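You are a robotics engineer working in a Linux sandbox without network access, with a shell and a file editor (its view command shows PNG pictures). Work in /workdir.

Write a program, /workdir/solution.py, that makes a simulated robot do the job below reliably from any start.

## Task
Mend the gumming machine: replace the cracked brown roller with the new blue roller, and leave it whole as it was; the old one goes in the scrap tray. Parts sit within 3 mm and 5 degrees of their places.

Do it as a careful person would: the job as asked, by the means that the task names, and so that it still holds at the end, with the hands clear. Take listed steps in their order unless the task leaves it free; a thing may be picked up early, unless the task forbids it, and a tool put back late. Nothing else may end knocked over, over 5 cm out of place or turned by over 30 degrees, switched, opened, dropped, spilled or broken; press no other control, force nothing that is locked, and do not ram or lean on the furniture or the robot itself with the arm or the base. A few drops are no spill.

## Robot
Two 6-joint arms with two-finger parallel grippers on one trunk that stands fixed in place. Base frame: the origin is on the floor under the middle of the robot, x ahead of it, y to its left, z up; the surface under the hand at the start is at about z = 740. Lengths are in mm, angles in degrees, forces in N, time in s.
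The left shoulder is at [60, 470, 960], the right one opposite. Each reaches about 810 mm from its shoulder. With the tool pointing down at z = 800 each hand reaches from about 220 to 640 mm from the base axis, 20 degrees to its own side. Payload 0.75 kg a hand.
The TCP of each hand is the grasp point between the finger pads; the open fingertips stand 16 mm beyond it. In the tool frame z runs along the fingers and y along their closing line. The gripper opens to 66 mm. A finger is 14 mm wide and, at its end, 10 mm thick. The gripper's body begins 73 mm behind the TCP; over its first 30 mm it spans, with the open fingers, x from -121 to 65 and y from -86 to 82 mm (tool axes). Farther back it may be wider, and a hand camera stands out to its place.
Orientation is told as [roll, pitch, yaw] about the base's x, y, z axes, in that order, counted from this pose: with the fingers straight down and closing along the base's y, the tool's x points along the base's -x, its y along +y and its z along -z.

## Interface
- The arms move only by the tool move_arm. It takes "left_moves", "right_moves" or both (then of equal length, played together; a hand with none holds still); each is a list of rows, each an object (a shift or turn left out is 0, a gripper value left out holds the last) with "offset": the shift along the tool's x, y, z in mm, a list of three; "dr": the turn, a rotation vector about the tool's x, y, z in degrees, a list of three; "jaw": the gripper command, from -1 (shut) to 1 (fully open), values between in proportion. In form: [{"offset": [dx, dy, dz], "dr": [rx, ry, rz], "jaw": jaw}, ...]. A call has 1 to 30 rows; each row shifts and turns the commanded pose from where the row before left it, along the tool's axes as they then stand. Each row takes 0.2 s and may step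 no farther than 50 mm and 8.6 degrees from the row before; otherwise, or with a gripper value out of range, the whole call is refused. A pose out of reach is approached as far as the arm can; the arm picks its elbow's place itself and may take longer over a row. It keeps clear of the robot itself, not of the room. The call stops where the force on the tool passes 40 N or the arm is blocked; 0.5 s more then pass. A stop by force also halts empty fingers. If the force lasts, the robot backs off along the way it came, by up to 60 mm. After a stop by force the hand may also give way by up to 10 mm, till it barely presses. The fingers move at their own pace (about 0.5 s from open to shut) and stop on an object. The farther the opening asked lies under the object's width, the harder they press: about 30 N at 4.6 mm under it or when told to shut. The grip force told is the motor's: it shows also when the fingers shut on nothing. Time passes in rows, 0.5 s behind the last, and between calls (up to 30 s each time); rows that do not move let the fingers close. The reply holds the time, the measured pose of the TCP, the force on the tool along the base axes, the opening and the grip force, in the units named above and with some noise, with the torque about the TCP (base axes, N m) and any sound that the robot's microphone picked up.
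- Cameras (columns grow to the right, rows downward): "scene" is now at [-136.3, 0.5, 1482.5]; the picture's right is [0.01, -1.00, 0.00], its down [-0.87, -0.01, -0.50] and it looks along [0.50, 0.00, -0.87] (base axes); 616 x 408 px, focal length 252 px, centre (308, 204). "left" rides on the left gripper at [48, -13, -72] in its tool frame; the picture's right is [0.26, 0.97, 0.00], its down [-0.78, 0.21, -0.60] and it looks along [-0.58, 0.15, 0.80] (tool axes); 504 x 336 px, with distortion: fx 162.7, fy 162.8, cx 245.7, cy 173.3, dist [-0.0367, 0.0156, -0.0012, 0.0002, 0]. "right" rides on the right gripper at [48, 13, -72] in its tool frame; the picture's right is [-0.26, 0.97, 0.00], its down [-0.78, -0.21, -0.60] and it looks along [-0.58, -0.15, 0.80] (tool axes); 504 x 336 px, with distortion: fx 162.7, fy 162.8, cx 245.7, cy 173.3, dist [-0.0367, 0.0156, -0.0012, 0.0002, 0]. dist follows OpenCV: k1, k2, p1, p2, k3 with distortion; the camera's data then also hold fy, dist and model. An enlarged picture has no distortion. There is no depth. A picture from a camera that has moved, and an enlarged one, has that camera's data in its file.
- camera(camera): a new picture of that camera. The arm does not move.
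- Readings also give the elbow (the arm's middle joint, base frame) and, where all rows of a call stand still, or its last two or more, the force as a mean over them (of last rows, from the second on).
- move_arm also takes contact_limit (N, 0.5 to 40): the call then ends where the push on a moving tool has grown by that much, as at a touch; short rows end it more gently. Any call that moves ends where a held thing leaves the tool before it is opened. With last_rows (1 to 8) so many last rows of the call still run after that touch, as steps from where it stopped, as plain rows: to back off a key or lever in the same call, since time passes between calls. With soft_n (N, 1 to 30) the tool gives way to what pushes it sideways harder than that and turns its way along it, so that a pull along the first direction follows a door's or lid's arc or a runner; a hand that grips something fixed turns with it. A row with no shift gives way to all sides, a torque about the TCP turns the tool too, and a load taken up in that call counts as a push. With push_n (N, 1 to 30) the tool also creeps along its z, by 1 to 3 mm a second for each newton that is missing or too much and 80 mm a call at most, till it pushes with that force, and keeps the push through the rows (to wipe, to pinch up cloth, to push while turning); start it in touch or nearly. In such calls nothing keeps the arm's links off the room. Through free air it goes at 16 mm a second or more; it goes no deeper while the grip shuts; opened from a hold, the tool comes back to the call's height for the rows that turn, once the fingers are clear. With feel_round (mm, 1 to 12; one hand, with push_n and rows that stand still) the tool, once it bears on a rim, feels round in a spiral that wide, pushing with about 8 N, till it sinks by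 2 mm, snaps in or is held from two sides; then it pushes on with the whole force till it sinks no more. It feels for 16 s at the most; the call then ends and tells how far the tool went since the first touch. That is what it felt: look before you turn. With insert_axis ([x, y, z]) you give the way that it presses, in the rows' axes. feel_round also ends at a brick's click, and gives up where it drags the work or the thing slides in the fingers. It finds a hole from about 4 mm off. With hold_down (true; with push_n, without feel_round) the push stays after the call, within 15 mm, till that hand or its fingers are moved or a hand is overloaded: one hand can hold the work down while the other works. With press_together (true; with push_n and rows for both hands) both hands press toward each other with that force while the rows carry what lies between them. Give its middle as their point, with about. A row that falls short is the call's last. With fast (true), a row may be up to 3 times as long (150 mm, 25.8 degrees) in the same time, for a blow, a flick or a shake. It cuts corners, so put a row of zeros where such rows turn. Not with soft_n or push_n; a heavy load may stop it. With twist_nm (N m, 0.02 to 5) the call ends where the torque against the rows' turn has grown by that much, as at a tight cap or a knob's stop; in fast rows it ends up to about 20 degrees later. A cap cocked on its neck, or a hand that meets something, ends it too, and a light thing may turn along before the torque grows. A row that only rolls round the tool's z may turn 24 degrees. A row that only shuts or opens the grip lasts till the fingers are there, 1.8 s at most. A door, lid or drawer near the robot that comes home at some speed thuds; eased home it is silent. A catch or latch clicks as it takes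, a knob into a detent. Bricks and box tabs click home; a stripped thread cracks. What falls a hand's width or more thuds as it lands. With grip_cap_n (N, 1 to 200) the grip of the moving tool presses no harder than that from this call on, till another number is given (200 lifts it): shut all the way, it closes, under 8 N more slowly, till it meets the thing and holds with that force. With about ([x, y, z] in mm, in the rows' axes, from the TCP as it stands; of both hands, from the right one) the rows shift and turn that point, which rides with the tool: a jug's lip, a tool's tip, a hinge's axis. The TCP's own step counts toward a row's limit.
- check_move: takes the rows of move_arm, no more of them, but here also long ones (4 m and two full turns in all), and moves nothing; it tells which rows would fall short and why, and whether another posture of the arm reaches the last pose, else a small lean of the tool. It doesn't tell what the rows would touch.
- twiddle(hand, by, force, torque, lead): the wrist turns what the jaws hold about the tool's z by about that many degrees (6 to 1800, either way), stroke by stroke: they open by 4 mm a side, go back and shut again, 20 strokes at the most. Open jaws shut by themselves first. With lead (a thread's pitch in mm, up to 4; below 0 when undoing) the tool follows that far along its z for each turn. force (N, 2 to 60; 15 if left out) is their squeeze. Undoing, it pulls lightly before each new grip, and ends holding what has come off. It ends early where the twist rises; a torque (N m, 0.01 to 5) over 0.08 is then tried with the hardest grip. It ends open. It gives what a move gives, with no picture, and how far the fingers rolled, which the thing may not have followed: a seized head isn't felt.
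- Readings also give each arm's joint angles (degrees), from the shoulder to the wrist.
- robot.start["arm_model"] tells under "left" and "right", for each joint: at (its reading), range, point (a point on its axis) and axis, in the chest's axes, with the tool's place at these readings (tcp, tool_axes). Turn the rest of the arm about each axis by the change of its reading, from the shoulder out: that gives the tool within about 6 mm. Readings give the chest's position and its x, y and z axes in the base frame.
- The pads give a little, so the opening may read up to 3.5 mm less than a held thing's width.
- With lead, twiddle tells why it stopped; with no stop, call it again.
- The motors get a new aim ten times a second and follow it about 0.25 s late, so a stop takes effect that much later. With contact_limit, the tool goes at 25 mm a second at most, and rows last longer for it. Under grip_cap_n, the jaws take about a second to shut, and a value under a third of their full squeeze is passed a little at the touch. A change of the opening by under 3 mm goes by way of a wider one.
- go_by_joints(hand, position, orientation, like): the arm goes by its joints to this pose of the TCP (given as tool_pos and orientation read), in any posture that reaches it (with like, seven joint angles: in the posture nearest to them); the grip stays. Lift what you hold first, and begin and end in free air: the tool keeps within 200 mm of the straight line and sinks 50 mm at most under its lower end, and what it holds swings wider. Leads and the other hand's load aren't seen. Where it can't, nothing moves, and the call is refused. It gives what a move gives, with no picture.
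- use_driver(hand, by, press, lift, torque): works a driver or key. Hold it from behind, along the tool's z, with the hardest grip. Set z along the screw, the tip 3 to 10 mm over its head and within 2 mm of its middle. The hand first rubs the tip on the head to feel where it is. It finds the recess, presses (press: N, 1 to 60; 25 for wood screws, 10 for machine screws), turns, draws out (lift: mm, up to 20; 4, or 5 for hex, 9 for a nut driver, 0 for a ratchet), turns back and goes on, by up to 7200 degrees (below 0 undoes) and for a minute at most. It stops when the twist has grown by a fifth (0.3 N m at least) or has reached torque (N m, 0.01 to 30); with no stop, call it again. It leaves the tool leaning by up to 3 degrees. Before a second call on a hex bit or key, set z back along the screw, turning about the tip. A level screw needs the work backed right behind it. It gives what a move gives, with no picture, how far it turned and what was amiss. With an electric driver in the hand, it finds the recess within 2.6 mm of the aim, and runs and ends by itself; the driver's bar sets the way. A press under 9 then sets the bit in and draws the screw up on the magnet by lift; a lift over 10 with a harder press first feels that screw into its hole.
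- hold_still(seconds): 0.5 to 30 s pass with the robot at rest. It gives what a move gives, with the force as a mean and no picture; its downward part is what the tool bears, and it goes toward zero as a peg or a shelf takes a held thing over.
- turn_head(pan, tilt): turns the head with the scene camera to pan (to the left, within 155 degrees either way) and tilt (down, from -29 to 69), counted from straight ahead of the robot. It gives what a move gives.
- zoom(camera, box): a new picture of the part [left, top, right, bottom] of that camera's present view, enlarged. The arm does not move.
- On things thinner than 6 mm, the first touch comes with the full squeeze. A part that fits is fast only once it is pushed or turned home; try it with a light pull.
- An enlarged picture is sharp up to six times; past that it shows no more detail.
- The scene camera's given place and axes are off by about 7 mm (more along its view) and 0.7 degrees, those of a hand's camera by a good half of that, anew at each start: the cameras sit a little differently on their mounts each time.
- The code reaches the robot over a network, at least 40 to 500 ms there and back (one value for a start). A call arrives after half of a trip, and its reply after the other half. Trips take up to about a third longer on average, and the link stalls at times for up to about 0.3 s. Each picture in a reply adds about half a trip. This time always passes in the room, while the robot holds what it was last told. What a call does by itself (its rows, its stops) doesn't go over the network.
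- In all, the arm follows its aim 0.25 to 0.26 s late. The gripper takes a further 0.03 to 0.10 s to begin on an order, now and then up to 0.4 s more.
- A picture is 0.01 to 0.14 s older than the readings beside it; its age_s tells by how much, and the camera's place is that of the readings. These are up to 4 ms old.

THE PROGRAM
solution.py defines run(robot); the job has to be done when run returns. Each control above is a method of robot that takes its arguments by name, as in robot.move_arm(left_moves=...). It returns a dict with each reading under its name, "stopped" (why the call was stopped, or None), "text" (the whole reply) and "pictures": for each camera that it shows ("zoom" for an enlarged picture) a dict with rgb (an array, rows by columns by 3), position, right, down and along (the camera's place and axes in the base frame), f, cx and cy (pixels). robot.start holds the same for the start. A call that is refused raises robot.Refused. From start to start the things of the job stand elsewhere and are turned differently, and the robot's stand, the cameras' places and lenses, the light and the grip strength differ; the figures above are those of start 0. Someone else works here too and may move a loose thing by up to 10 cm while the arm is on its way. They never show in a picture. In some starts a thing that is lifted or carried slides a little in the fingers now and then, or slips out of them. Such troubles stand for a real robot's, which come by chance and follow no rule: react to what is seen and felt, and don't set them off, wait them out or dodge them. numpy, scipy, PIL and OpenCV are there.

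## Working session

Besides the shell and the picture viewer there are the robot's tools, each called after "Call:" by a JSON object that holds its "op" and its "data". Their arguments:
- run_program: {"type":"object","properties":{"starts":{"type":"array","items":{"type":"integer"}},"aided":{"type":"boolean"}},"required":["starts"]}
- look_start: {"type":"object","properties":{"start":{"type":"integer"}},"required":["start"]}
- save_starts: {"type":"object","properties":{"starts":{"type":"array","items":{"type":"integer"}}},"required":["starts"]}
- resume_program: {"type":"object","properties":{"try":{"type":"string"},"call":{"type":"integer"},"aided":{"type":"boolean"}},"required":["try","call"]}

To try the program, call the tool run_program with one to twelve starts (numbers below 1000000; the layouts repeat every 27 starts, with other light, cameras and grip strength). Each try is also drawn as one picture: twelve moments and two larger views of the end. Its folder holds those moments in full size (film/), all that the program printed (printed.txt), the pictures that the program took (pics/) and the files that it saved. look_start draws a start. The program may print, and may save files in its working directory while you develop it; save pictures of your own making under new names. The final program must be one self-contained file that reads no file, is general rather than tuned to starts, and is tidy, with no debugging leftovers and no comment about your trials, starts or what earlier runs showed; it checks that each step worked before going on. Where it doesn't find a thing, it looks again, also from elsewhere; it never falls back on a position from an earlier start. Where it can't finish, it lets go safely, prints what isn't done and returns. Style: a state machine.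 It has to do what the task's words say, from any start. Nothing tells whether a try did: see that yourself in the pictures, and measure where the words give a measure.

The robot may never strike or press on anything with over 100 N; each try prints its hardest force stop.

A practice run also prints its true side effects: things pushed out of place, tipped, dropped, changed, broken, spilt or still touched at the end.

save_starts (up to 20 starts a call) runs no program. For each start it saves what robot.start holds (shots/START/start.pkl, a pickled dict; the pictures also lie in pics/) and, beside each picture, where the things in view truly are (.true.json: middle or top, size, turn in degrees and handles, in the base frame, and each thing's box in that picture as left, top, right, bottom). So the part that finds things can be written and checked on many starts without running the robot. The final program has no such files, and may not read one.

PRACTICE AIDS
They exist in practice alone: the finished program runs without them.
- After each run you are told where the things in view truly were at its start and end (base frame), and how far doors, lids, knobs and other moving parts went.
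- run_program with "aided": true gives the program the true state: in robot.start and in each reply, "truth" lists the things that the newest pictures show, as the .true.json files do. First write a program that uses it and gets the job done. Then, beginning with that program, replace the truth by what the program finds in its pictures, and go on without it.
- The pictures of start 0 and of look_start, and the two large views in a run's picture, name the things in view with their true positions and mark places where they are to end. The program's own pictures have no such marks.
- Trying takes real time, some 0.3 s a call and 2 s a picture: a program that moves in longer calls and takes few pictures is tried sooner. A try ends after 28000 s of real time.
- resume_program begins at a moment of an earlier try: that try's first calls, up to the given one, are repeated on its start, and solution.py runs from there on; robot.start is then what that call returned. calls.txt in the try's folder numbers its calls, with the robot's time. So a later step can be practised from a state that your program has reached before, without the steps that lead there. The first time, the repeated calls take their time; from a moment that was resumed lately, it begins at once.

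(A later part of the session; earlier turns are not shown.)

```bash
cd /workdir/dev; wc -l p*.py; cat mk.sh; cat p7_world.py
```

```text
    89 p1_geometry.py
   114 p2_shapes.py
   137 p3_models.py
   282 p4_vision.py
   168 p5_arm.py
   155 p6_hand.py
   490 p7_world.py
   254 p8_plan.py
   347 p9_job.py
  2036 total
#!/bin/sh
cd /workdir/dev; cat p1_geometry.py p2_shapes.py p3_models.py p4_vision.py p5_arm.py p6_hand.py p7_world.py p8_plan.py p9_job.py "$@" > ../solution.py; cd /tmp; python -c "exec(open('/workdir/solution.py').read())"


# ---------------------------------------------------------------- what is where

BENCH = 740.0
CELL = 2.0
CELLS = grid(np.arange(140, 800, CELL), np.arange(-660, 620, CELL), [BENCH]).reshape(330, 640, 3)
WORK_AREA = grid((220, 740), (-560, 520), [BENCH])
FINGER_VIEW = np.array([(-120, 0, 0), (40, 0, 20), (0, 50, 0), (0, -50, 0)])

# How far a thing may be from where it is thought to be, along and about its own axes.
GUESS_SPREADS = {'furniture': (6, 6, 0, 0, 0, 4), 'roller': (7, 11, 5, 5, 0, 5),
                 'pipe': (6, 11, 4, 5, 10, 5), 'cap': (4, 4, 0, 0, 0, 15)}
LOOSE_SPREADS = {'furniture': (3, 3, 0, 0, 0, 1.5), 'roller': (3, 3, 3, 3, 0, 2),
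                 'pipe': (3, 3, 1, 0.5, 0, 2), 'cap': (3, 3, 0.5, 0, 0, 6)}
HELD_SPREADS = {'roller': (0.3, 2, 1.5, 2.5, 0, 0.3), 'pipe': (0.3, 2, 1.5, 2.5, 1, 0.3),
                'cap': (0.4, 1.5, 1.5, 3, 0.7, 0.7)}
SEATED_SPREADS = {'roller': (0, 0, 3, 1, 0, 0), 'pipe': (0, 0.5, 3, 1, 0, 0), 'cap': (0.5, 1.5, 2.5, 2, 2, 2)}
STAYING_SPREADS = (2, 2, 0, 0, 0, 1.5)
TUMBLED_SPREADS = (3, 3, 3, 3, 8, 3)


def kind_of(name):
    return PARTS[name].kind if name in PARTS else 'furniture'


def cell_of(points):
    index = np.rint((points[..., :2] - CELLS[0, 0, :2]) / CELL).astype(int)
    return np.clip(index[..., 0], 0, CELLS.shape[0] - 1), np.clip(index[..., 1], 0, CELLS.shape[1] - 1)


def disc(radius):
    return cv2.getStructuringElement(cv2.MORPH_ELLIPSE, (2 * int(round(radius / CELL)) + 1,) * 2)


def along_sight(eye, point, height):
    """Where a camera's line of sight to a point has a height."""
    rise = np.asarray(height)[..., None] - eye[2, 3]
    return eye[:3, 3] + (point - eye[:3, 3]) * rise / (point[..., 2:] - eye[2, 3])


def rod_pose(middle, axis):
    across = unit(np.cross(axis, Z))
    return pose(middle, np.c_[across, unit(axis), np.cross(across, unit(axis))])


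def rollings(name, T):
    """A part's pose, turned about its length in those ways that show differently."""
    return [T @ pose(R=turn(Y * roll)) for roll in ((0, -45, 45, 90) if name == 'pipe' else (0,))]


def height_map(things):
    heights = np.zeros(CELLS.shape[:2], np.float32)
    for name, T in things:
        corners, eye = apply(T, SHAPES[name].corners), T[:3, 3] + Z * 1e6
        area = tuple(slice(a, b + 1) for a, b in zip(cell_of(corners.min(0)), cell_of(corners.max(0))))
        reach = SHAPES[name].hits(apply(inv(T), eye), (CELLS[area].reshape(-1, 3) - eye) @ T[:3, :3])[0]
        heights[area] = np.maximum(heights[area], ((1 - reach) * (eye[2] - BENCH)).reshape(heights[area].shape))
    return heights


class World:
    """Keeps the poses of the things and brings them up to date from pictures."""

    def __init__(self, robot, hands):
        self.robot, self.hands, self.poses = robot, hands, {}
        self.lens, self.scene_error, self.colour = None, np.eye(4), {}
        self.bench = self.clutter = self.fixtures = self.intact = None

    def turn_head(self, pan, tilt):
        self.robot.turn_head(pan=pan, tilt=tilt)
        self.lens = View(self.robot.camera(camera='scene')['pictures']['scene'], 'scene', 1)

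    def camera(self, name):
        if name == 'scene':
            return self.lens.told @ self.scene_error
        return self.hands[name].tool @ self.hands[name].mount

    def corners(self, name):
        return apply(self.poses[name], SHAPES[name].corners)

    def seat(self, name):
        return self.poses['machine'] @ PARTS[name].seat

    def goal(self, name):
        return self.poses['tray'] @ pose(Z * (4 + PARTS[name].foot)) if name == 'brown roller' else self.seat(name)

    def holder(self):
        return next((hand for hand in self.hands.values() if hand.held), None)

    def bodies(self, poses, tools):
        """The shapes and poses of everything known, the grippers included, and the poses of the cameras."""
        shapes, frames = {name: SHAPES[name] for name in poses}, dict(poses, scene=self.camera('scene'))
        for side, tool in tools.items():
            hand = self.hands[side]
            frames[side] = tool @ hand.mount
            for name, shape, shift in ((' +', FINGERS[1], 0.5), (' -', FINGERS[-1], -0.5), (' body', BODIES[side], 0)):
                shapes[side + name], frames[side + name] = shape, tool @ pose(Y * shift * hand.opening)
        return shapes, frames

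    def now(self):
        """The tools' poses; what they hold goes with them."""
        tools = {side: hand.tool for side, hand in self.hands.items()}
        for side, hand in self.hands.items():
            if hand.held:
                self.poses[hand.held] = tools[side] @ hand.grip
        return tools

    def bench_colour(self, camera, picture):
        """The bench's colour in a picture, from the spots where nothing known covers it."""
        view, eye = View(picture, camera, 1), self.camera(camera)
        pixels = np.stack(np.meshgrid(*[np.linspace(4, n - 5, 30) for n in view.size]), -1).reshape(-1, 2)
        rays = np.c_[(pixels - view.centre) / view.f, np.ones(len(pixels))] @ eye[:3, :3].T
        spots = eye[:3, 3] + rays * ((BENCH - eye[2, 3]) / np.minimum(rays[:, 2:], -1e-3))
        colours = sample(picture['rgb'].astype(np.float32), pixels)
        middle = self.poses['machine'][:3, 3] if 'machine' in self.poses else WORK_AREA.mean(0)
        bare = np.all(np.abs(spots - middle - (-15, 50, 0))[:, :2] < (135, 400), 1)
        if self.bench is not None:
            bare &= (self.bench[cell_of(spots)] > 0) & (self.clutter[cell_of(spots)] == 0)
        shapes, frames = self.bodies(self.poses, self.now())
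        for name, shape in shapes.items():
            T = inv(frames[name])
            bare &= shape.hits(apply(T, eye[:3, 3]), rays @ T[:3, :3].T)[0] == np.inf
        known = self.colour.get(camera, self.colour.get('scene'))
        if known is not None:
            red, yellow, light = tones(colours / known)
            bare &= (np.hypot(red, yellow) < 0.3) & (light > -0.7)
        if bare.sum() < 12:
            return np.median(colours, 0) if known is None else known
        colours = colours[bare]
        self.colour[camera] = np.median(colours[colours.mean(1) >= np.percentile(colours.mean(1), 35)], 0)
        return self.colour[camera]

    def snap(self, camera, points, margin=1.25):
        """A picture enlarged on some points."""
        lens = self.lens if camera == 'scene' else self.hands[camera].lens
        pixels = np.clip(lens.pixels(apply(inv(self.camera(camera)), points)), 0, lens.size)
        half = lens.size / 2 * np.clip(np.max(np.ptp(pixels, axis=0) * margin / lens.size), 1 / 6, 0.8)
        middle = np.clip((pixels.min(0) + pixels.max(0)) / 2, half, lens.size - half)
        reply = self.robot.zoom(camera=camera, box=[float(v) for v in (*(middle - half), *(middle + half))])
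        picture = reply['pictures']['zoom']
        if camera != 'scene':
            self.hands[camera].pictured(picture)
        return View(picture, camera, self.bench_colour(camera, picture))

    def hand_view(self, hand):
        return self.snap(hand.side, apply(hand.tool, FINGER_VIEW))

    def load_view(self, hand):
        """The scene camera's view of the machine and of what a hand holds over it."""
        self.now()
        return self.snap('scene', np.vstack([self.corners('machine'), self.corners(hand.held)]), 1.1)

    def fit(self, views, loose, hand=None, fixed=(), rough=True, slack=1.5, seed=0):
        """Fits the poses of loose things (each with its spreads), and the hand's, to the views."""
        tools = self.now()
        root = np.linalg.cholesky(hand.doubt() * slack ** 2 + np.diag([0.6] * 3 + [0.2] * 3) ** 2) if hand else None
        free = {name: np.flatnonzero(spread) for name, spread in loose.items()}
        spread = np.concatenate([np.ones(6 if hand else 0), *[np.take(loose[name], free[name]) for name in loose]])

        def place(x):
            poses, moved = dict(self.poses), dict(tools)
            if hand:
                moved[hand.side], x = bridged(tools[hand.side], root @ x[:6]), x[6:]
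                if hand.held:
                    poses[hand.held] = moved[hand.side] @ hand.grip
            for name, index in free.items():
                change = np.zeros(6)
                change[index], x = x[:len(index)], x[len(index):]
                resting = kind_of(name) == 'cap' and not (hand and hand.held == name)
                poses[name] = bridged(poses[name], change) if resting else poses[name] @ step(change)
            return self.bodies(poses, moved)[1]

        fit = Fit(views, self.bodies(self.poses, tools)[0], [*loose, *fixed], place, spread, rough, seed)
        if hand:
            fit.tool = fit.frames[hand.side + ' body']
            fit.scatter = root @ np.linalg.inv(fit.information)[:6, :6] @ root.T
        return fit

    def find_mount(self, hand):
        """Measures from the fingertips in its picture where a hand's camera sits. Tells whether they showed."""
        view = self.snap(hand.side, apply(hand.tool, grid((-14, 14), (-45, 45), (-10, 20))))
        tips = {str(side): finger_tip(side) for side in BOTH}
        frames = {str(side): pose(Y * side * hand.opening / 2) for side in BOTH}
        fit = Fit([view], tips, list(tips), lambda x: {hand.side: step(x) @ hand.told_mount, **frames},
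                  [4, 4, 4, 0.2, 0.2, 0.2])
        if fit.score > 0.4:
            hand.mount = fit.frames[hand.side]
        return fit.score > 0.4

    def look(self, hand, loose=(), from_afar=False):
        """Measures where the hand truly is, and where the loose things named lie or how they sit in the hand.
        Returns how well the pictures bear out each thing that should show in them."""
        views = [self.hand_view(hand), self.load_view(hand)] if from_afar else [self.hand_view(hand)]
        spreads = {name: HELD_SPREADS[kind_of(name)] if name == hand.held else
                   TUMBLED_SPREADS if self.tumbled(name) else LOOSE_SPREADS[kind_of(name)] for name in loose}
        fixed = [name for name in self.poses
                 if name not in (*loose, hand.held) and (name in ('machine', 'rest') or self.in_machine(name))]
        fits = []
        for seed, slack in enumerate((1, 1.8, 1, 3)):
            wider = {name: np.multiply(spread, slack) for name, spread in spreads.items()}
            fits.append(self.fit(views, wider, hand, fixed, True, 1.5 * slack, seed))
            fit = max(fits, key=lambda f: f.score + sum(f.support[n] for n in loose))
            if fit.score > 0.5 and all(fit.support[n] > 0.5 for n in loose):
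                break
        support = {n: fit.support[n] for n in fit.fitted if fit.count[n] > 5}
        if fit.score > 0.35:
            hand.note(hand.read, fit.tool, fit.scatter)
            for name in loose:
                if support.get(name, 0) > 0.3:
                    self.poses[name] = fit.frames[name]
                    if name == hand.held:
                        hand.grip = inv(fit.tool) @ fit.frames[name]
        self.now()
        return support

    def covered(self, view, names):
        """Marks the pixels of a view that show some things."""
        covered = np.zeros(view.size[::-1], np.uint8)
        for name in names:
            for solid in SHAPES[name].solids:
                pixels = view.pixels(apply(inv(self.camera(view.camera)) @ self.poses[name], solid.corners))
                cv2.fillConvexPoly(covered, cv2.convexHull(np.rint(pixels).astype(np.int32)), 1)
        return covered

    def guesses(self, name, view, height, count=4):
        """The likeliest few poses of a thing that lies level with its origin so high over the bench."""
        to_camera = inv(self.camera(view.camera))
        spots, yaws = CELLS[35:290:3, 50:590:3].reshape(-1, 3) + Z * height, np.arange(-90, 90, 7.5)
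        spots = spots[view.inside(view.pixels(apply(to_camera, spots)))]
        scores = np.zeros((len(spots), len(yaws)))
        unexplained = 1 - self.covered(view, [other for other in self.poses if other in PARTS and other != name])
        for material, weight, shown, beside in marks(name):
            chance = cv2.GaussianBlur((likeness(material, view.rgb) * unexplained).astype(np.float32), (0, 0), 1.5)
            for i, yaw in enumerate(yaws):
                offsets = np.vstack([shown, beside]) @ (to_camera[:3, :3] @ turn(Z * yaw)).T
                pixels = view.pixels(apply(to_camera, spots)[:, None] + offsets)
                values = sample(chance, pixels)
                scores[:, i] += weight * (values[:, :len(shown)].mean(1) - values[:, len(shown):].mean(1))
        if self.fixtures is not None and name in PARTS:
            scores[self.fixtures[cell_of(along_sight(self.camera(view.camera), spots, BENCH))] > 0] = 0
        found = []
        while len(found) < count and scores.size and scores.max() > 0.15:
            spot, yaw = np.unravel_index(np.argmax(scores), scores.shape)
            found.append(flat(*spots[spot], yaws[yaw]))
            scores[np.linalg.norm(spots - spots[spot], axis=1) < 45] = 0
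        return found

    def find_machine(self):
        """Finds the machine with its parts in it. It stands level on the bench,
        which shows the scene camera's error."""
        names = ['machine', *(name for name in PARTS if name != 'blue roller')]
        seats = {name: PARTS[name].seat if name in PARTS else np.eye(4) for name in names}
        for guess in self.guesses('machine', self.snap('scene', WORK_AREA, 1), 0):
            view, eye = self.snap('scene', apply(guess, SHAPES['machine'].corners)), self.camera('scene')
            for seed in range(3):
                fit = Fit([view], {name: SHAPES[name] for name in names}, names,
                          lambda x: dict({name: guess @ step(x) @ seats[name] for name in names}, scene=eye),
                          [12, 8, 12, 0.8, 0.8, 4], True, seed)
                if fit.score > 0.55:
                    seen = fit.frames['machine']
                    level = flat(*along_sight(eye, seen[:3, 3], BENCH), yaw_of(seen))
                    self.scene_error = inv(self.lens.told) @ level @ inv(seen) @ eye
                    self.poses.update({name: level @ seats[name] for name in names})
                    self.intact = view, self.camera('scene')
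                    return True
        return False

    def likely(self, name, fit):
        """Whether a fit has found a thing itself: it isn't another part over again, nor a roller without its bushes."""
        twin = any(np.linalg.norm(T[:3, 3] - fit.frames[name][:3, 3]) < 12
                   for other, T in self.poses.items() if other in PARTS and other != name)
        return not twin and (fit.count['brass'] < 10 or fit.support['brass'] > 0.1)

    def confirm(self, name, guesses, view, spreads, least=0.5):
        """Fits one thing to a view, starting from each of some guesses. Of the results that the picture bears out,
        it keeps the one that explains the most, and tells how well it is borne out (0 if there is none)."""
        before, fits = self.poses.pop(name, None), []
        for seed, guess in itertools.product(range(2), guesses):
            if not fits or len(guesses) > 1:
                self.poses[name] = guess
                fit = self.fit([view], {name: spreads}, seed=seed)
                fits += [fit] * int(fit.support[name] > least and self.likely(name, fit))
        best = max(fits, key=lambda fit: fit.merit(name), default=None)
        self.poses[name] = best.frames[name] if best else before
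        if self.poses[name] is None:
            del self.poses[name]
        return best.support[name] if best else 0

    def stayed(self, name, wide):
        """Whether a loose thing still shows where it was, or else is hidden."""
        fit = self.fit([wide], {name: STAYING_SPREADS}, rough=False)
        return fit.support[name] > 0.25 or fit.count[name] < 0.2 * SHAPES[name].length.sum() / 25

    def slid(self, name, view):
        """A rod looks much the same when it is shifted along its axis.
        Tells whether a view shows that it is, and takes that up."""
        shapes, frames = self.bodies(self.poses, self.now())
        fits = [Fit([view], shapes, [name], lambda x: {**frames, name: frames[name] @ pose(x + Y * shift)},
                    (0.5, 2, 0.5), False) for shift in sorted(range(-105, 106, 7), key=abs)]
        best = max(fits, key=lambda fit: fit.merit(name))
        shift = (inv(frames[name]) @ best.frames[name])[1, 3]
        if abs(shift) < 6 or best.merit(name) < 1.15 * abs(fits[0].merit(name)) + 3:
            return False
        self.poses[name] = frames[name] @ pose(Y * shift)
        if self.holder():
            self.holder().grip = self.holder().grip @ pose(Y * shift)
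        return True

    def relocate(self, name, wide, handled):
        """Brings a loose thing's pose up to date: it is sought where it was, and then all over a wide view.
        One that was just handled gets a close look in any case."""
        if name in self.poses:
            last = [self.poses[name]]
            if not handled and self.confirm(name, last, wide, STAYING_SPREADS, 0.45):
                return True
            close = self.snap(wide.camera, self.corners(name), 1.4)
            if any(self.confirm(name, last, close, np.multiply(STAYING_SPREADS, slack)) for slack in (1, 3)):
                return True
            del self.poses[name]
        return self.find(name, wide)

    def stances(self, name, guess, eye):
        """Poses of a part that show about as the guess would: a cap on each of its faces,
        a rod sloping to or from the eye, or level on top of something."""
        line = along_sight(eye, guess[:3, 3], BENCH + np.arange(10, 160, 2.0))
        if kind_of(name) == 'cap':
            over = line[:, 2] - BENCH - height_map(self.poses.items())[cell_of(line)]
            faces = [(12, turn(X * tilt)) for tilt in (0, 58, 90, 180, -90, -58)]
            faces += [(foot, turn(Z * yaw) @ turn(Y * tilt))
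                      for foot, tilt in ((16, 46), (19, 90)) for yaw in range(0, 360, 45)]
            poses = [pose(spot - Z * (height - foot), guess[:3, :3] @ R) for foot, R in faces
                     for spot, height in zip(line, over) if -0.5 <= height - foot < 1.5]
        else:
            away = unit(np.cross(guess[:3, 1], np.cross(line[0] - line[1], guess[:3, 1])))
            poses = [guess, *(rod_pose(line[30], guess[:3, 1] + slope * away) for slope in (-0.8, -0.4, 0, 0.4, 0.8))]
            clear = self.gaps_under(name, line, np.tile(guess[:3, 1], (len(line), 1))).min(1) > -1.5
            on_top = line[1:][clear[1:] & ~clear[:-1]]
            poses += [pose(spot, guess[:3, :3]) for spot in on_top if spot[2] > guess[2, 3] + 15]
        poses += [self.seat(name)] * int(np.linalg.norm(line - self.seat(name)[:3, 3], axis=1).min() < 25)
        return [rolled for T in poses for rolled in rollings(name, T)]

    def find(self, name, wide):
        """Looks for a thing all over a wide view, and at the likely places closely."""
        kind, eye = kind_of(name), self.camera(wide.camera)
        for guess in self.guesses(name, wide, {'furniture': 0, 'roller': 22, 'pipe': 9, 'cap': 12}[kind]):
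            close = self.snap(wide.camera, apply(guess, SHAPES[name].corners), 1.4)
            stances = self.stances(name, guess, eye) if name in PARTS else [guess]
            support = self.confirm(name, stances, close, GUESS_SPREADS[kind])
            if support and kind in ('roller', 'pipe') and not self.seated(name):
                for trust, least in ((0, support - 0.12), (0.6, 0.4)):
                    borne = rollings(name, self.borne(name, eye, trust))
                    if self.confirm(name, borne, close, (2, 2, 1, 0.5, 10 * (kind == 'pipe'), 1), least):
                        break
                T = self.poses[name]
                if T[2, 2] > 0.95 and abs(T[2, 1]) < 0.02:
                    self.poses[name] = flat(*T[:3, 3], yaw_of(T))
            if support:
                return True
        return False

    def end_play(self, name, view):
        """Measures, if its ends show, how far along its axis a seated roller lies
        from where the intact machine had its own."""
        seat, shifts = self.seat(name), np.arange(-5, 5.1, 0.25)

        def ends(view, eye, shifts):
            down = unit(np.cross(seat[:3, 3] - eye[:3, 3], seat[:3, 1]))
            along = np.outer(BOTH, np.arange(81, 93.6, 0.5)) + np.reshape(shifts, (-1, 1, 1))
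            points = seat[:3, 3] + along[..., None, None] * seat[:3, 1]
            points = points - np.arange(9)[:, None] * down * np.sign(down[2])
            light = sample(np.log(view.rgb.mean(2) + 0.2), view.pixels(apply(inv(eye), points)))
            return unit(np.diff(light, axis=2).reshape(len(along), 2, -1))
        match = np.sum(ends(*self.intact, [0]) * ends(view, self.camera('scene'), shifts), 2).mean(1)
        if match.max() > 0.35:
            found = seat[1, 3] + shifts[np.argmax(match)]
            self.poses[name] = shifted(self.poses[name], Y * (found - self.poses[name][1, 3]))

    def inspect(self, name, view):
        """Measures whether a part that was just put into the machine is down in its seat.
        Tells whether it shows at all."""
        down = self.fit([view], {name: (0.3, 1, 0.5, 0, 0, 0)}, rough=False)
        free = self.fit([view], {name: SEATED_SPREADS[kind_of(name)]})
        higher = free.frames[name][2, 3] > self.poses[name][2, 3] + 1
        if higher and free.support[name] > max(down.support[name] + 0.1, 0.4):
            self.poses[name] = free.frames[name]
        return max(down.support[name], free.support[name]) > 0.3

    def gaps_under(self, name, middles, axes):
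        """For rods with these middles and axes: how far each half is over what lies under it."""
        heights = height_map(thing for thing in self.poses.items() if thing[0] != name)
        ys, share = np.linspace(-112, 112, 58), np.array([-0.8, -0.45, 0, 0.45, 0.8])
        radius = np.where(np.abs(ys) < 90, PARTS[name].foot, 8.5)[:, None, None]
        belly = (middles[:, None, None] + axes[:, None, None] * ys[:, None, None] + radius
                 * (unit(np.cross(axes, Z))[:, None, None] * share[:, None] - Z * np.sqrt(1 - share[:, None] ** 2)))
        return (belly[..., 2] - BENCH - heights[cell_of(belly)]).reshape(len(middles), 2, -1).min(2)

    def borne(self, name, eye, trust):
        """One picture leaves a rod's ends free along the lines of sight. This gives the pose in which both halves bear
        on what lies under them. A degree off the axis that was seen counts as much as a gap of `trust` mm."""
        heights = BENCH + np.arange(6, 210, 1.5)
        ends = [along_sight(eye, apply(self.poses[name], Y * 112 * end), heights) for end in BOTH]
        first, second = np.reshape(np.broadcast_arrays(ends[0][:, None], ends[1]), (2, -1, 3))
        stretch = np.abs(np.linalg.norm(first - second, axis=1) - 224)
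        near = stretch < max(6, stretch.min() + 1)
        middles, axes, stretch = (first + second)[near] / 2, unit(first - second)[near], stretch[near]
        gaps = np.abs(self.gaps_under(name, middles, axes)).sum(1)
        turned = np.degrees(np.linalg.norm(axes - self.poses[name][:3, 1], axis=1))
        best = np.argmin(gaps + 0.7 * stretch + 3 * np.abs(axes[:, 2]) + trust * turned)
        return rod_pose(middles[best], axes[best])

    def map_bench(self, wide):
        """Maps the bench's top, and what stands on it that is none of the things known."""
        smooth = cv2.GaussianBlur(wide.rgb, (0, 0), 1.0)
        red, yellow, light = tones(smooth)
        slope = np.linalg.norm(np.gradient(np.log(smooth + 0.03), axis=(0, 1)), axis=0).max(2)
        plain = (np.hypot(red, yellow) < 0.16) & (light > -0.6) & (light < 0.3) & (slope < 0.03)
        pixels = wide.pixels(apply(inv(self.camera('scene')), CELLS))
        plain, covered = [((sample(mask.astype(np.float32), pixels) > 0.5) & wide.inside(pixels)).astype(np.uint8)
                          for mask in (plain, self.covered(wide, self.poses))]
        labels = ndimage.label(cv2.morphologyEx(plain & ~covered, cv2.MORPH_OPEN, disc(4)))[0]
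        around = apply(self.poses['machine'], grid((-80, -70, 0, 160), np.arange(-170, 171, 10), [0]))
        by_machine = labels[cell_of(around)]
        bare = np.isin(labels, by_machine[by_machine > 0]).astype(np.uint8)
        if not bare.any():
            raise Setback("the bench doesn't show")
        bench = cv2.fillConvexPoly(np.zeros_like(bare), cv2.convexHull(cv2.findNonZero(bare)), 1)
        self.bench = bench if self.bench is None else self.bench | bench
        known = bare | cv2.dilate(covered, disc(12))
        strange = cv2.morphologyEx(1 - (known | plain & self.bench), cv2.MORPH_OPEN, disc(7))
        behind = CELLS[..., 0] > self.poses['machine'][0, 3] + 70
        low = strange & (cv2.erode(self.bench, disc(8)) | behind)
        tall = cv2.morphologyEx((1 - known) * behind, cv2.MORPH_OPEN, np.ones((80, 25), np.uint8))
        self.clutter = np.maximum(30.0 * low, 270.0 * tall).astype(np.float32)
        if self.fixtures is None:
            self.fixtures = cv2.dilate(cv2.morphologyEx(strange, cv2.MORPH_CLOSE, disc(25)), disc(10))

    def avoid(self, place):
        """Keeps a place free of parts till the bench is mapped anew."""
        self.clutter[np.linalg.norm(CELLS[..., :2] - place[:2, 3], axis=2) < 25] = 30

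    def in_machine(self, name):
        """Whether a part lies in or on the machine, if only with one end."""
        if name not in self.poses:
            return False
        along = np.outer((0, -0.9, -0.5, 0.5, 0.9), Y * SHAPES[name].corners[:, 1].max())
        x, y, z = apply(inv(self.poses['machine']) @ self.poses[name], along).T
        return bool(np.any((np.abs(x) < 45) & (np.abs(y) < 125) & (z > (15, 45, 45, 45, 45))))

    def seated(self, name):
        """Whether a part is in its seat, or nearly."""
        known = name in PARTS and name in self.poses
        return known and np.linalg.norm(self.poses[name][:3, 3] - self.seat(name)[:3, 3]) < 5

    def tumbled(self, name):
        """Whether a part that isn't round lies on none of its broad faces."""
        up = np.abs(self.poses[name][2, :3])
        return {'pipe': up[2], 'cap': up.max()}.get(kind_of(name), 1) < 0.995

    def loose(self):
        """The things that are neither in their seats nor in a hand."""
        return [name for name in ('tray', 'rest', *PARTS)
                if not self.seated(name) and all(hand.held != name for hand in self.hands.values())]

    def lies_on(self, T, name):
        """Whether a place is over the tray or the rest."""
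        half = SHAPES[name].corners.max(0)[:2]
        return name in self.poses and bool(np.all(np.abs(apply(inv(self.poses[name]), T[:3, 3])[:2]) < half))

    def covers(self, other, name):
        """Whether one part has to be out of the machine before another can get to its goal."""
        if other not in PARTS or other == name or not self.in_machine(other):
            return False
        if name == 'brown roller':
            return self.in_machine(name) and self.poses[other][2, 3] > self.poses[name][2, 3]
        return other == 'brown roller' or PARTS[other].seat[2, 3] > PARTS[name].seat[2, 3]

    def done(self, name):
        """Whether a part lies where the job wants it."""
        if name not in self.poses or 'tray' not in self.poses or self.holder() and self.holder().held == name:
            return False
        if name == 'brown roller':
            ends = apply(inv(self.poses['tray']) @ self.poses[name], [Y * 115, Y * -115])
            return bool(np.all(np.abs(ends) < (62, 142, 32)))
        T = inv(self.seat(name)) @ self.poses[name]
        straight = np.abs(T[1, 1]) if kind_of(name) == 'roller' else min(abs(T[0, 0]), abs(T[1, 1]), T[2, 2])
        return np.linalg.norm(T[:3, 3]) < 2.6 and straight > np.cos(np.radians(4))

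    def next_part(self):
        return next((name for name in PARTS if not self.done(name)), None)
```

```bash
cd /workdir/dev; cat p9_job.py
```

```text
# ---------------------------------------------------------------- the job

MOST_MOVES, MOST_SETBACKS = 50, 20


class Job:
    """A state machine: each state is a method that does one step, checks it and returns the next state."""

    def __init__(self, robot):
        self.robot = robot
        self.hands = {side: Hand(robot, side) for side in ('left', 'right')}
        self.world = World(robot, self.hands)
        self.move, self.booked, self.regrip = None, {}, False
        self.put_in, self.doubted, self.unchecked = set(), set(), None
        self.moves = self.setbacks = self.tries = 0

    def run(self):
        """Goes from state to state. A step that fails leads to recovery."""
        state = self.prepare
        while state:
            try:
                state = state()
            except (Setback, self.robot.Refused, np.linalg.LinAlgError) as trouble:
                print(f'{state.__name__}: {trouble}')
                self.setbacks += 1
                if state == self.give_up:
                    return
                state = self.give_up if state == self.recover and self.setbacks > MOST_SETBACKS else self.recover

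    # ------------------------------------------------------------ helpers

    def travel(self, hand, goal, pace=35, opening=None):
        """Goes up, and then across to a pose or to over it."""
        above = cruising(hand.tool)
        hand.go(above, *hand.swing(above, cruising(goal)), pace=pace, opening=opening)

    def withdraw(self, hand):
        """Takes a hand out of the scene camera's way. A loaded one stays over the bench."""
        home = pose((240, -hand.sign * 470, 1060), POINTING_DOWN)
        if hand.held:
            yaws = np.arange(-180, 180, 15)
            spot = apply(self.world.poses['machine'], (-120, -hand.sign * 280, CRUISE - BENCH))
            homes = np.array([pose(spot, turn(Z * yaw) @ hand.tool[:3, :3]) for yaw in yaws])
            home = homes[np.argmin(hand.strain(homes) + 0.005 * np.abs(yaws))]
        if np.linalg.norm(hand.tool[:3, 3] - home[:3, 3]) > 40:
            self.travel(hand, home, 28 if hand.held else 45)

    def check_hold(self):
        if not self.move.hand.holds(self.move.name, self.move.grip):
            raise Setback(f"the {self.move.name} isn't between the fingers")

    def above_place(self, height):
        return shifted(self.move.place @ inv(self.move.hand.grip), Z * height)

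    def seating(self):
        return bool(np.linalg.norm(self.move.place[:3, 3] - self.world.seat(self.move.name)[:3, 3]) < 1)

    def entry_height(self):
        """How far over its seat a part hangs just clear of the posts."""
        part = PARTS[self.move.name]
        return POST_TOP + 3 + {'roller': 8, 'pipe': 9, 'cap': 12}[part.kind] - part.seat[2, 3]

    def look_at_load(self, *others):
        self.check_hold()
        return self.world.look(self.move.hand, (self.move.name, *others), self.seating())

    def disturbed(self):
        """Whether one of the loose things seems to have been moved. Each may raise that doubt once in a move."""
        world = self.world
        wide = world.snap('scene', WORK_AREA, 1)
        moved = {name for name in world.loose() if name in world.poses and name not in (*self.doubted, self.move.name)
                 and not (name == 'brown roller' and world.done(name)) and not world.stayed(name, wide)}
        self.doubted |= moved
        return bool(moved)

    def missing(self):
        return [name for name in ('tray', *PARTS) if name not in self.world.poses]

    # ------------------------------------------------------------ states that find things

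    def prepare(self):
        """Clears the view and finds the machine, from several places of the head if need be."""
        for hand in self.hands.values():
            self.withdraw(hand)
        for pan, tilt in ((0, 50), (-12, 44), (12, 56)):
            self.world.turn_head(pan, tilt)
            if 'machine' in self.world.poses or self.world.find_machine():
                return self.calibrate
        print("The gumming machine isn't to be seen.")
        return self.give_up

    def calibrate(self):
        """Each hand's camera looks at its own fingers, for its place on the hand,
        and at the machine, for the arm's errors."""
        world = self.world
        for hand in self.hands.values():
            for aside, height in ((190, 250), (150, 230), (230, 220)):
                if not hand.calibrated:
                    station = pose((-40, -hand.sign * aside, height), turn(Z * 90 * hand.sign) @ POINTING_DOWN)
                    self.travel(hand, hand.within_reach(world.poses['machine'] @ station, 570), opening=66)
                    hand.calibrated = world.find_mount(hand) and world.look(hand).get('machine', 0) > 0.38
            self.withdraw(hand)
            if not hand.calibrated:
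                raise Setback(f"the {hand.side} camera doesn't make out its fingers and the machine")
        return self.survey

    def survey(self):
        """With the hands out of the way: are the things where they were left? If not, where?"""
        world = self.world
        for hand in self.hands.values():
            self.withdraw(hand)
        seated = [name for name in PARTS if name in self.put_in and world.in_machine(name)]
        if seated and not world.holder():
            close = world.snap('scene', world.corners('machine'))
            for name in seated:
                if name == self.unchecked and not world.inspect(name, close):
                    del world.poses[name]
                elif kind_of(name) == 'roller':
                    world.end_play(name, close)
        wide = world.snap('scene', WORK_AREA, 1)
        for name in world.loose():
            scrapped = name == 'brown roller' and name != self.unchecked and world.done(name)
            if not scrapped and not (world.holder() and name in world.poses and world.stayed(name, wide)):
                world.relocate(name, wide, name == self.unchecked)
        self.unchecked = None
        if not world.holder():
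            world.map_bench(wide)
        return self.search if self.missing() else self.choose

    def search(self):
        """Looks for what is missing from other places, with the hands' cameras."""
        world = self.world
        for ahead, aside in ((-60, 130), (-60, 300), (60, 200), (-170, 200)):
            for hand in self.hands.values():
                if self.missing() and not hand.held:
                    station = pose((ahead, -hand.sign * aside, 240), turn(Z * 60 * hand.sign) @ POINTING_DOWN)
                    self.travel(hand, hand.within_reach(world.poses['machine'] @ station, 570))
                    wide = world.snap(hand.side, CELLS[::30, ::30].reshape(-1, 3))
                    for name in self.missing():
                        world.find(name, wide)
                    self.withdraw(hand)
        if self.missing():
            self.setbacks += MOST_SETBACKS // 4     # A whole search in vain weighs more than other setbacks.
            raise Setback('not found: ' + ', '.join(self.missing()))
        if not world.holder():
            world.map_bench(world.snap('scene', WORK_AREA, 1))
        return self.choose

    # ------------------------------------------------------------ states that move a part

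    def choose(self):
        """The next part that isn't where it belongs goes there, once those that lie over it are laid aside."""
        world = self.world
        task, holder = world.next_part(), world.holder()
        if task is None:
            print('The machine is whole again with the blue roller in it, and the brown one is in the scrap tray.')
            return None
        self.moves += 1
        if self.moves > MOST_MOVES:
            return self.give_up
        over = [other for other in PARTS if world.covers(other, task)]
        topmost = max(over, key=lambda other: round(world.poses[other][2, 3] / 10), default=task)
        name = holder.held if holder else topmost
        self.regrip |= not holder and world.tumbled(name)
        self.move = plan(world, name, name == task and not over and not self.regrip, self.booked)
        if self.move is None:
            raise Setback(f'no way is free to go on with the {name}')
        return self.carry if holder else self.reach

    def reach(self):
        """Brings the open hand over the part, looking on the way."""
        name, hand, world = self.move.name, self.move.hand, self.world
        hold, planned = self.move.taken @ self.move.grip, world.poses[name]
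        for other in self.hands.values():
            if other is not hand:
                self.withdraw(other)
        self.travel(hand, backed_off(planned @ hold, 70), opening=max(self.move.opening, LOOKING_WIDTH))
        if hand.tool[2, 3] > (planned @ hold)[2, 3] + 100:
            world.look(hand)
        seated = world.seated(name)
        for distance in (70, 30, 28):
            hand.go_exactly(backed_off(world.poses[name] @ hold, distance), 3, 2)
            before = inv(hand.tool) @ world.poses[name]
            if world.look(hand, () if seated else (name,)).get(name, 0) < 0.3:
                del world.poses[name]
                raise Setback(f"the {name} isn't where it was")
            if np.linalg.norm(gap(planned, world.poses[name]) * LEVER) > 8:
                return self.choose
            if distance < 50 and np.linalg.norm(unstep(inv(before) @ inv(hand.tool) @ world.poses[name]) * LEVER) < 2.5:
                break
        if not seated and kind_of(name) != 'cap' and world.slid(name, world.hand_view(hand)):
            return self.choose
        return self.survey if not seated and self.disturbed() else self.grasp

    def grasp(self):
        """Goes down to the part and shuts the fingers; their opening tells whether they hold it."""
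        name, hand = self.move.name, self.move.hand
        tool = self.world.poses[name] @ self.move.taken @ self.move.grip
        hand.send([hand.aim], self.move.opening)
        hand.go(backed_off(tool, 5), pace=10)
        hand.settle(hand.as_read(backed_off(tool, 5)), 1.5, 3)
        hand.creep(tool, 3, 5)
        hand.send([hand.aim] * 2, 0)
        self.check_hold()
        found, planned = inv(hand.tool) @ self.world.poses[name], inv(self.move.grip)
        hand.load(name, pose(found[:3, 3] * (1, 0, 1) + planned[:3, 3] * Y, planned[:3, :3]))
        return self.lift

    def lift(self):
        """Draws the part gently off its place or out of the slots, and then takes it up."""
        name, hand, world = self.move.name, self.move.hand, self.world
        world.now()
        height = 12
        if world.in_machine(name):
            height = max(world.seat(name)[2, 3] + self.entry_height() - world.poses[name][2, 3], 0) + 3
        if not hand.draw_up(shifted(hand.tool, Z * height)):
            raise Setback(f"the {name} doesn't come free")
        hand.go(cruising(shifted(hand.tool, Z * 10)), pace=20)
        self.check_hold()
        return self.carry

    def carry(self):
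        """Brings the part over its place, and looks how it sits in the hand and whether the place is as it was."""
        name, hand, world = self.move.name, self.move.hand, self.world
        above, grip = self.above_place(self.entry_height() + 25 if self.seating() else 55), hand.grip
        self.travel(hand, above, 28)
        hand.go(above, pace=10)
        under = {other: world.poses[other] for other in ('tray', 'rest') if world.lies_on(self.move.place, other)}
        support = self.look_at_load(*under)
        for other, before in under.items():
            if support.get(other, 0) < 0.3 and other not in self.doubted:
                self.doubted.add(other)
                return self.survey
            self.move = self.move._replace(place=world.poses[other] @ inv(before) @ self.move.place)
        if self.seating() and kind_of(name) != 'cap' and world.slid(name, world.load_view(hand)):
            self.look_at_load()
        if np.linalg.norm(gap(grip, hand.grip) * LEVER) > 12 or not self.seating() and self.disturbed():
            return self.survey
        self.tries = 0
        return self.align if self.seating() else self.lay

    def lay(self):
        """Sets the part down by feel. A place where it meets something too early counts as taken."""
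        name, hand = self.move.name, self.move.hand
        hand.go(self.above_place(20), pace=10)
        hand.settle(hand.as_read(self.above_place(20)), 2, 3)
        if hand.creep(self.above_place(6), 4) and hand.creep(self.above_place(-15), PARTS[name].weight + 1.5, 3):
            raise Setback(f'nothing bears the {name}')
        if hand.tool[2, 3] > self.above_place(8)[2, 3]:
            self.world.avoid(self.move.place)
            raise Setback(f'something is in the way of the {name}')
        return self.release

    def align(self):
        """Hangs the part just over the slots."""
        name, hand = self.move.name, self.move.hand
        ends = np.outer(BOTH, Y) * (10 if kind_of(name) == 'cap' else 105)
        allowed = {'roller': (2.2, 1.2, 3), 'pipe': (1.1, 1, 2.5), 'cap': (1, 1.4, 2.5)}[kind_of(name)]
        for _ in range(5):
            hand.go_exactly(self.above_place(self.entry_height()), 0.9, 6)
            self.look_at_load()
            misses = apply(inv(shifted(self.move.place, Z * self.entry_height())) @ self.world.poses[name], ends) - ends
            if np.all(np.abs(misses) < allowed):
                break
        return self.insert

    def insert(self):
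        """Lowers a rod till it bears, or presses a cap till it clicks.
        What catches on the way is lifted for another try."""
        name, hand = self.move.name, self.move.hand
        part, entry = PARTS[name], self.entry_height()
        hand.heard.clear()
        if part.kind == 'cap':
            aside = Y * (0, 1.5, -1.5)[self.tries % 3]
            if hand.creep(shifted(self.above_place(entry - 6.5), aside), 2.5, 3):
                hand.creep(shifted(self.above_place(-12), aside), 14, 3, 'snap')
            home = hand.has_heard('snap')
        else:
            entered = hand.creep(self.above_place(entry - 8), part.weight + 2.5, 3)
            home = entered and hand.creep(self.above_place(7), part.weight + 6)
            if home:
                hand.settle(hand.as_read(self.above_place(7)), 0.9, 4)
                home = not hand.creep(self.above_place(-8), part.weight + 3, 3)
                home &= part.kind == 'roller' or hand.tool[2, 3] < self.above_place(4)[2, 3]
        self.check_hold()
        if home or not hand.draw_up(self.above_place(entry + 3)):
            return self.release
        self.tries += 1
        if self.tries > 2:
            self.regrip = True
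            raise Setback(f"the {name} doesn't go in")
        self.look_at_load()
        return self.align

    def release(self):
        """Lets go and backs off. The survey that follows checks how the part lies."""
        name, hand, world = self.move.name, self.move.hand, self.world
        world.now()
        free = (0, kind_of(name) != 'cap', 0, 0, 0, 0) if self.seating() else (1, 1, 0, 0, 0, 1)
        left = bridged(self.move.place, gap(self.move.place, world.poses[name]) * free)
        hand.let_go(self.move.opening)
        world.poses[name] = rod_pose(left[:3, 3], left[:3, 1]) if kind_of(name) == 'roller' else left
        self.put_in = self.put_in | {name} if self.seating() else self.put_in - {name}
        self.doubted, self.regrip, self.unchecked = set(), False, name
        hand.go(backed_off(hand.tool, 35), pace=10)
        return self.survey

    # ------------------------------------------------------------ states after a setback

    def recover(self):
        """Gets the hands free and up, and forgets the place of a part that has left the fingers."""
        for hand in self.hands.values():
            hand.relax()
            if hand.held and not hand.holds(hand.held, inv(hand.grip)):
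                del self.world.poses[hand.held]
                hand.load(None, None)
            if hand.held and not hand.draw_up(cruising(hand.tool)):
                self.world.now()
                hand.let_go(self.move.opening)
            if not hand.held and self.move and hand is self.move.hand:
                hand.relax(self.move.opening)
                hand.go(backed_off(hand.tool, 35), pace=10)
        if self.setbacks >= MOST_SETBACKS:
            return self.give_up
        return self.survey if all(hand.calibrated for hand in self.hands.values()) else self.prepare

    def give_up(self):
        """Sets down what is held, and takes the hands away."""
        print('Not done: ' + ', '.join(f'the {name}' for name in PARTS if not self.world.done(name)))
        hand = self.world.holder()
        if hand:
            self.move = 'tray' in self.world.poses and attempt(self.world, hand.held, False, {})
            if self.move:
                self.travel(hand, self.above_place(55), 28)
                hand.go(self.above_place(30), pace=10)
            hand.creep(shifted(hand.tool, Z * (BENCH - hand.tool[2, 3])), PARTS[hand.held].weight + 2, 4)
            hand.let_go(PARTS[hand.held].width + 12)
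            hand.go(backed_off(hand.tool, 35), pace=10)
        for hand in self.hands.values():
            self.withdraw(hand)
        return None


def run(robot):
    Job(robot).run()
```

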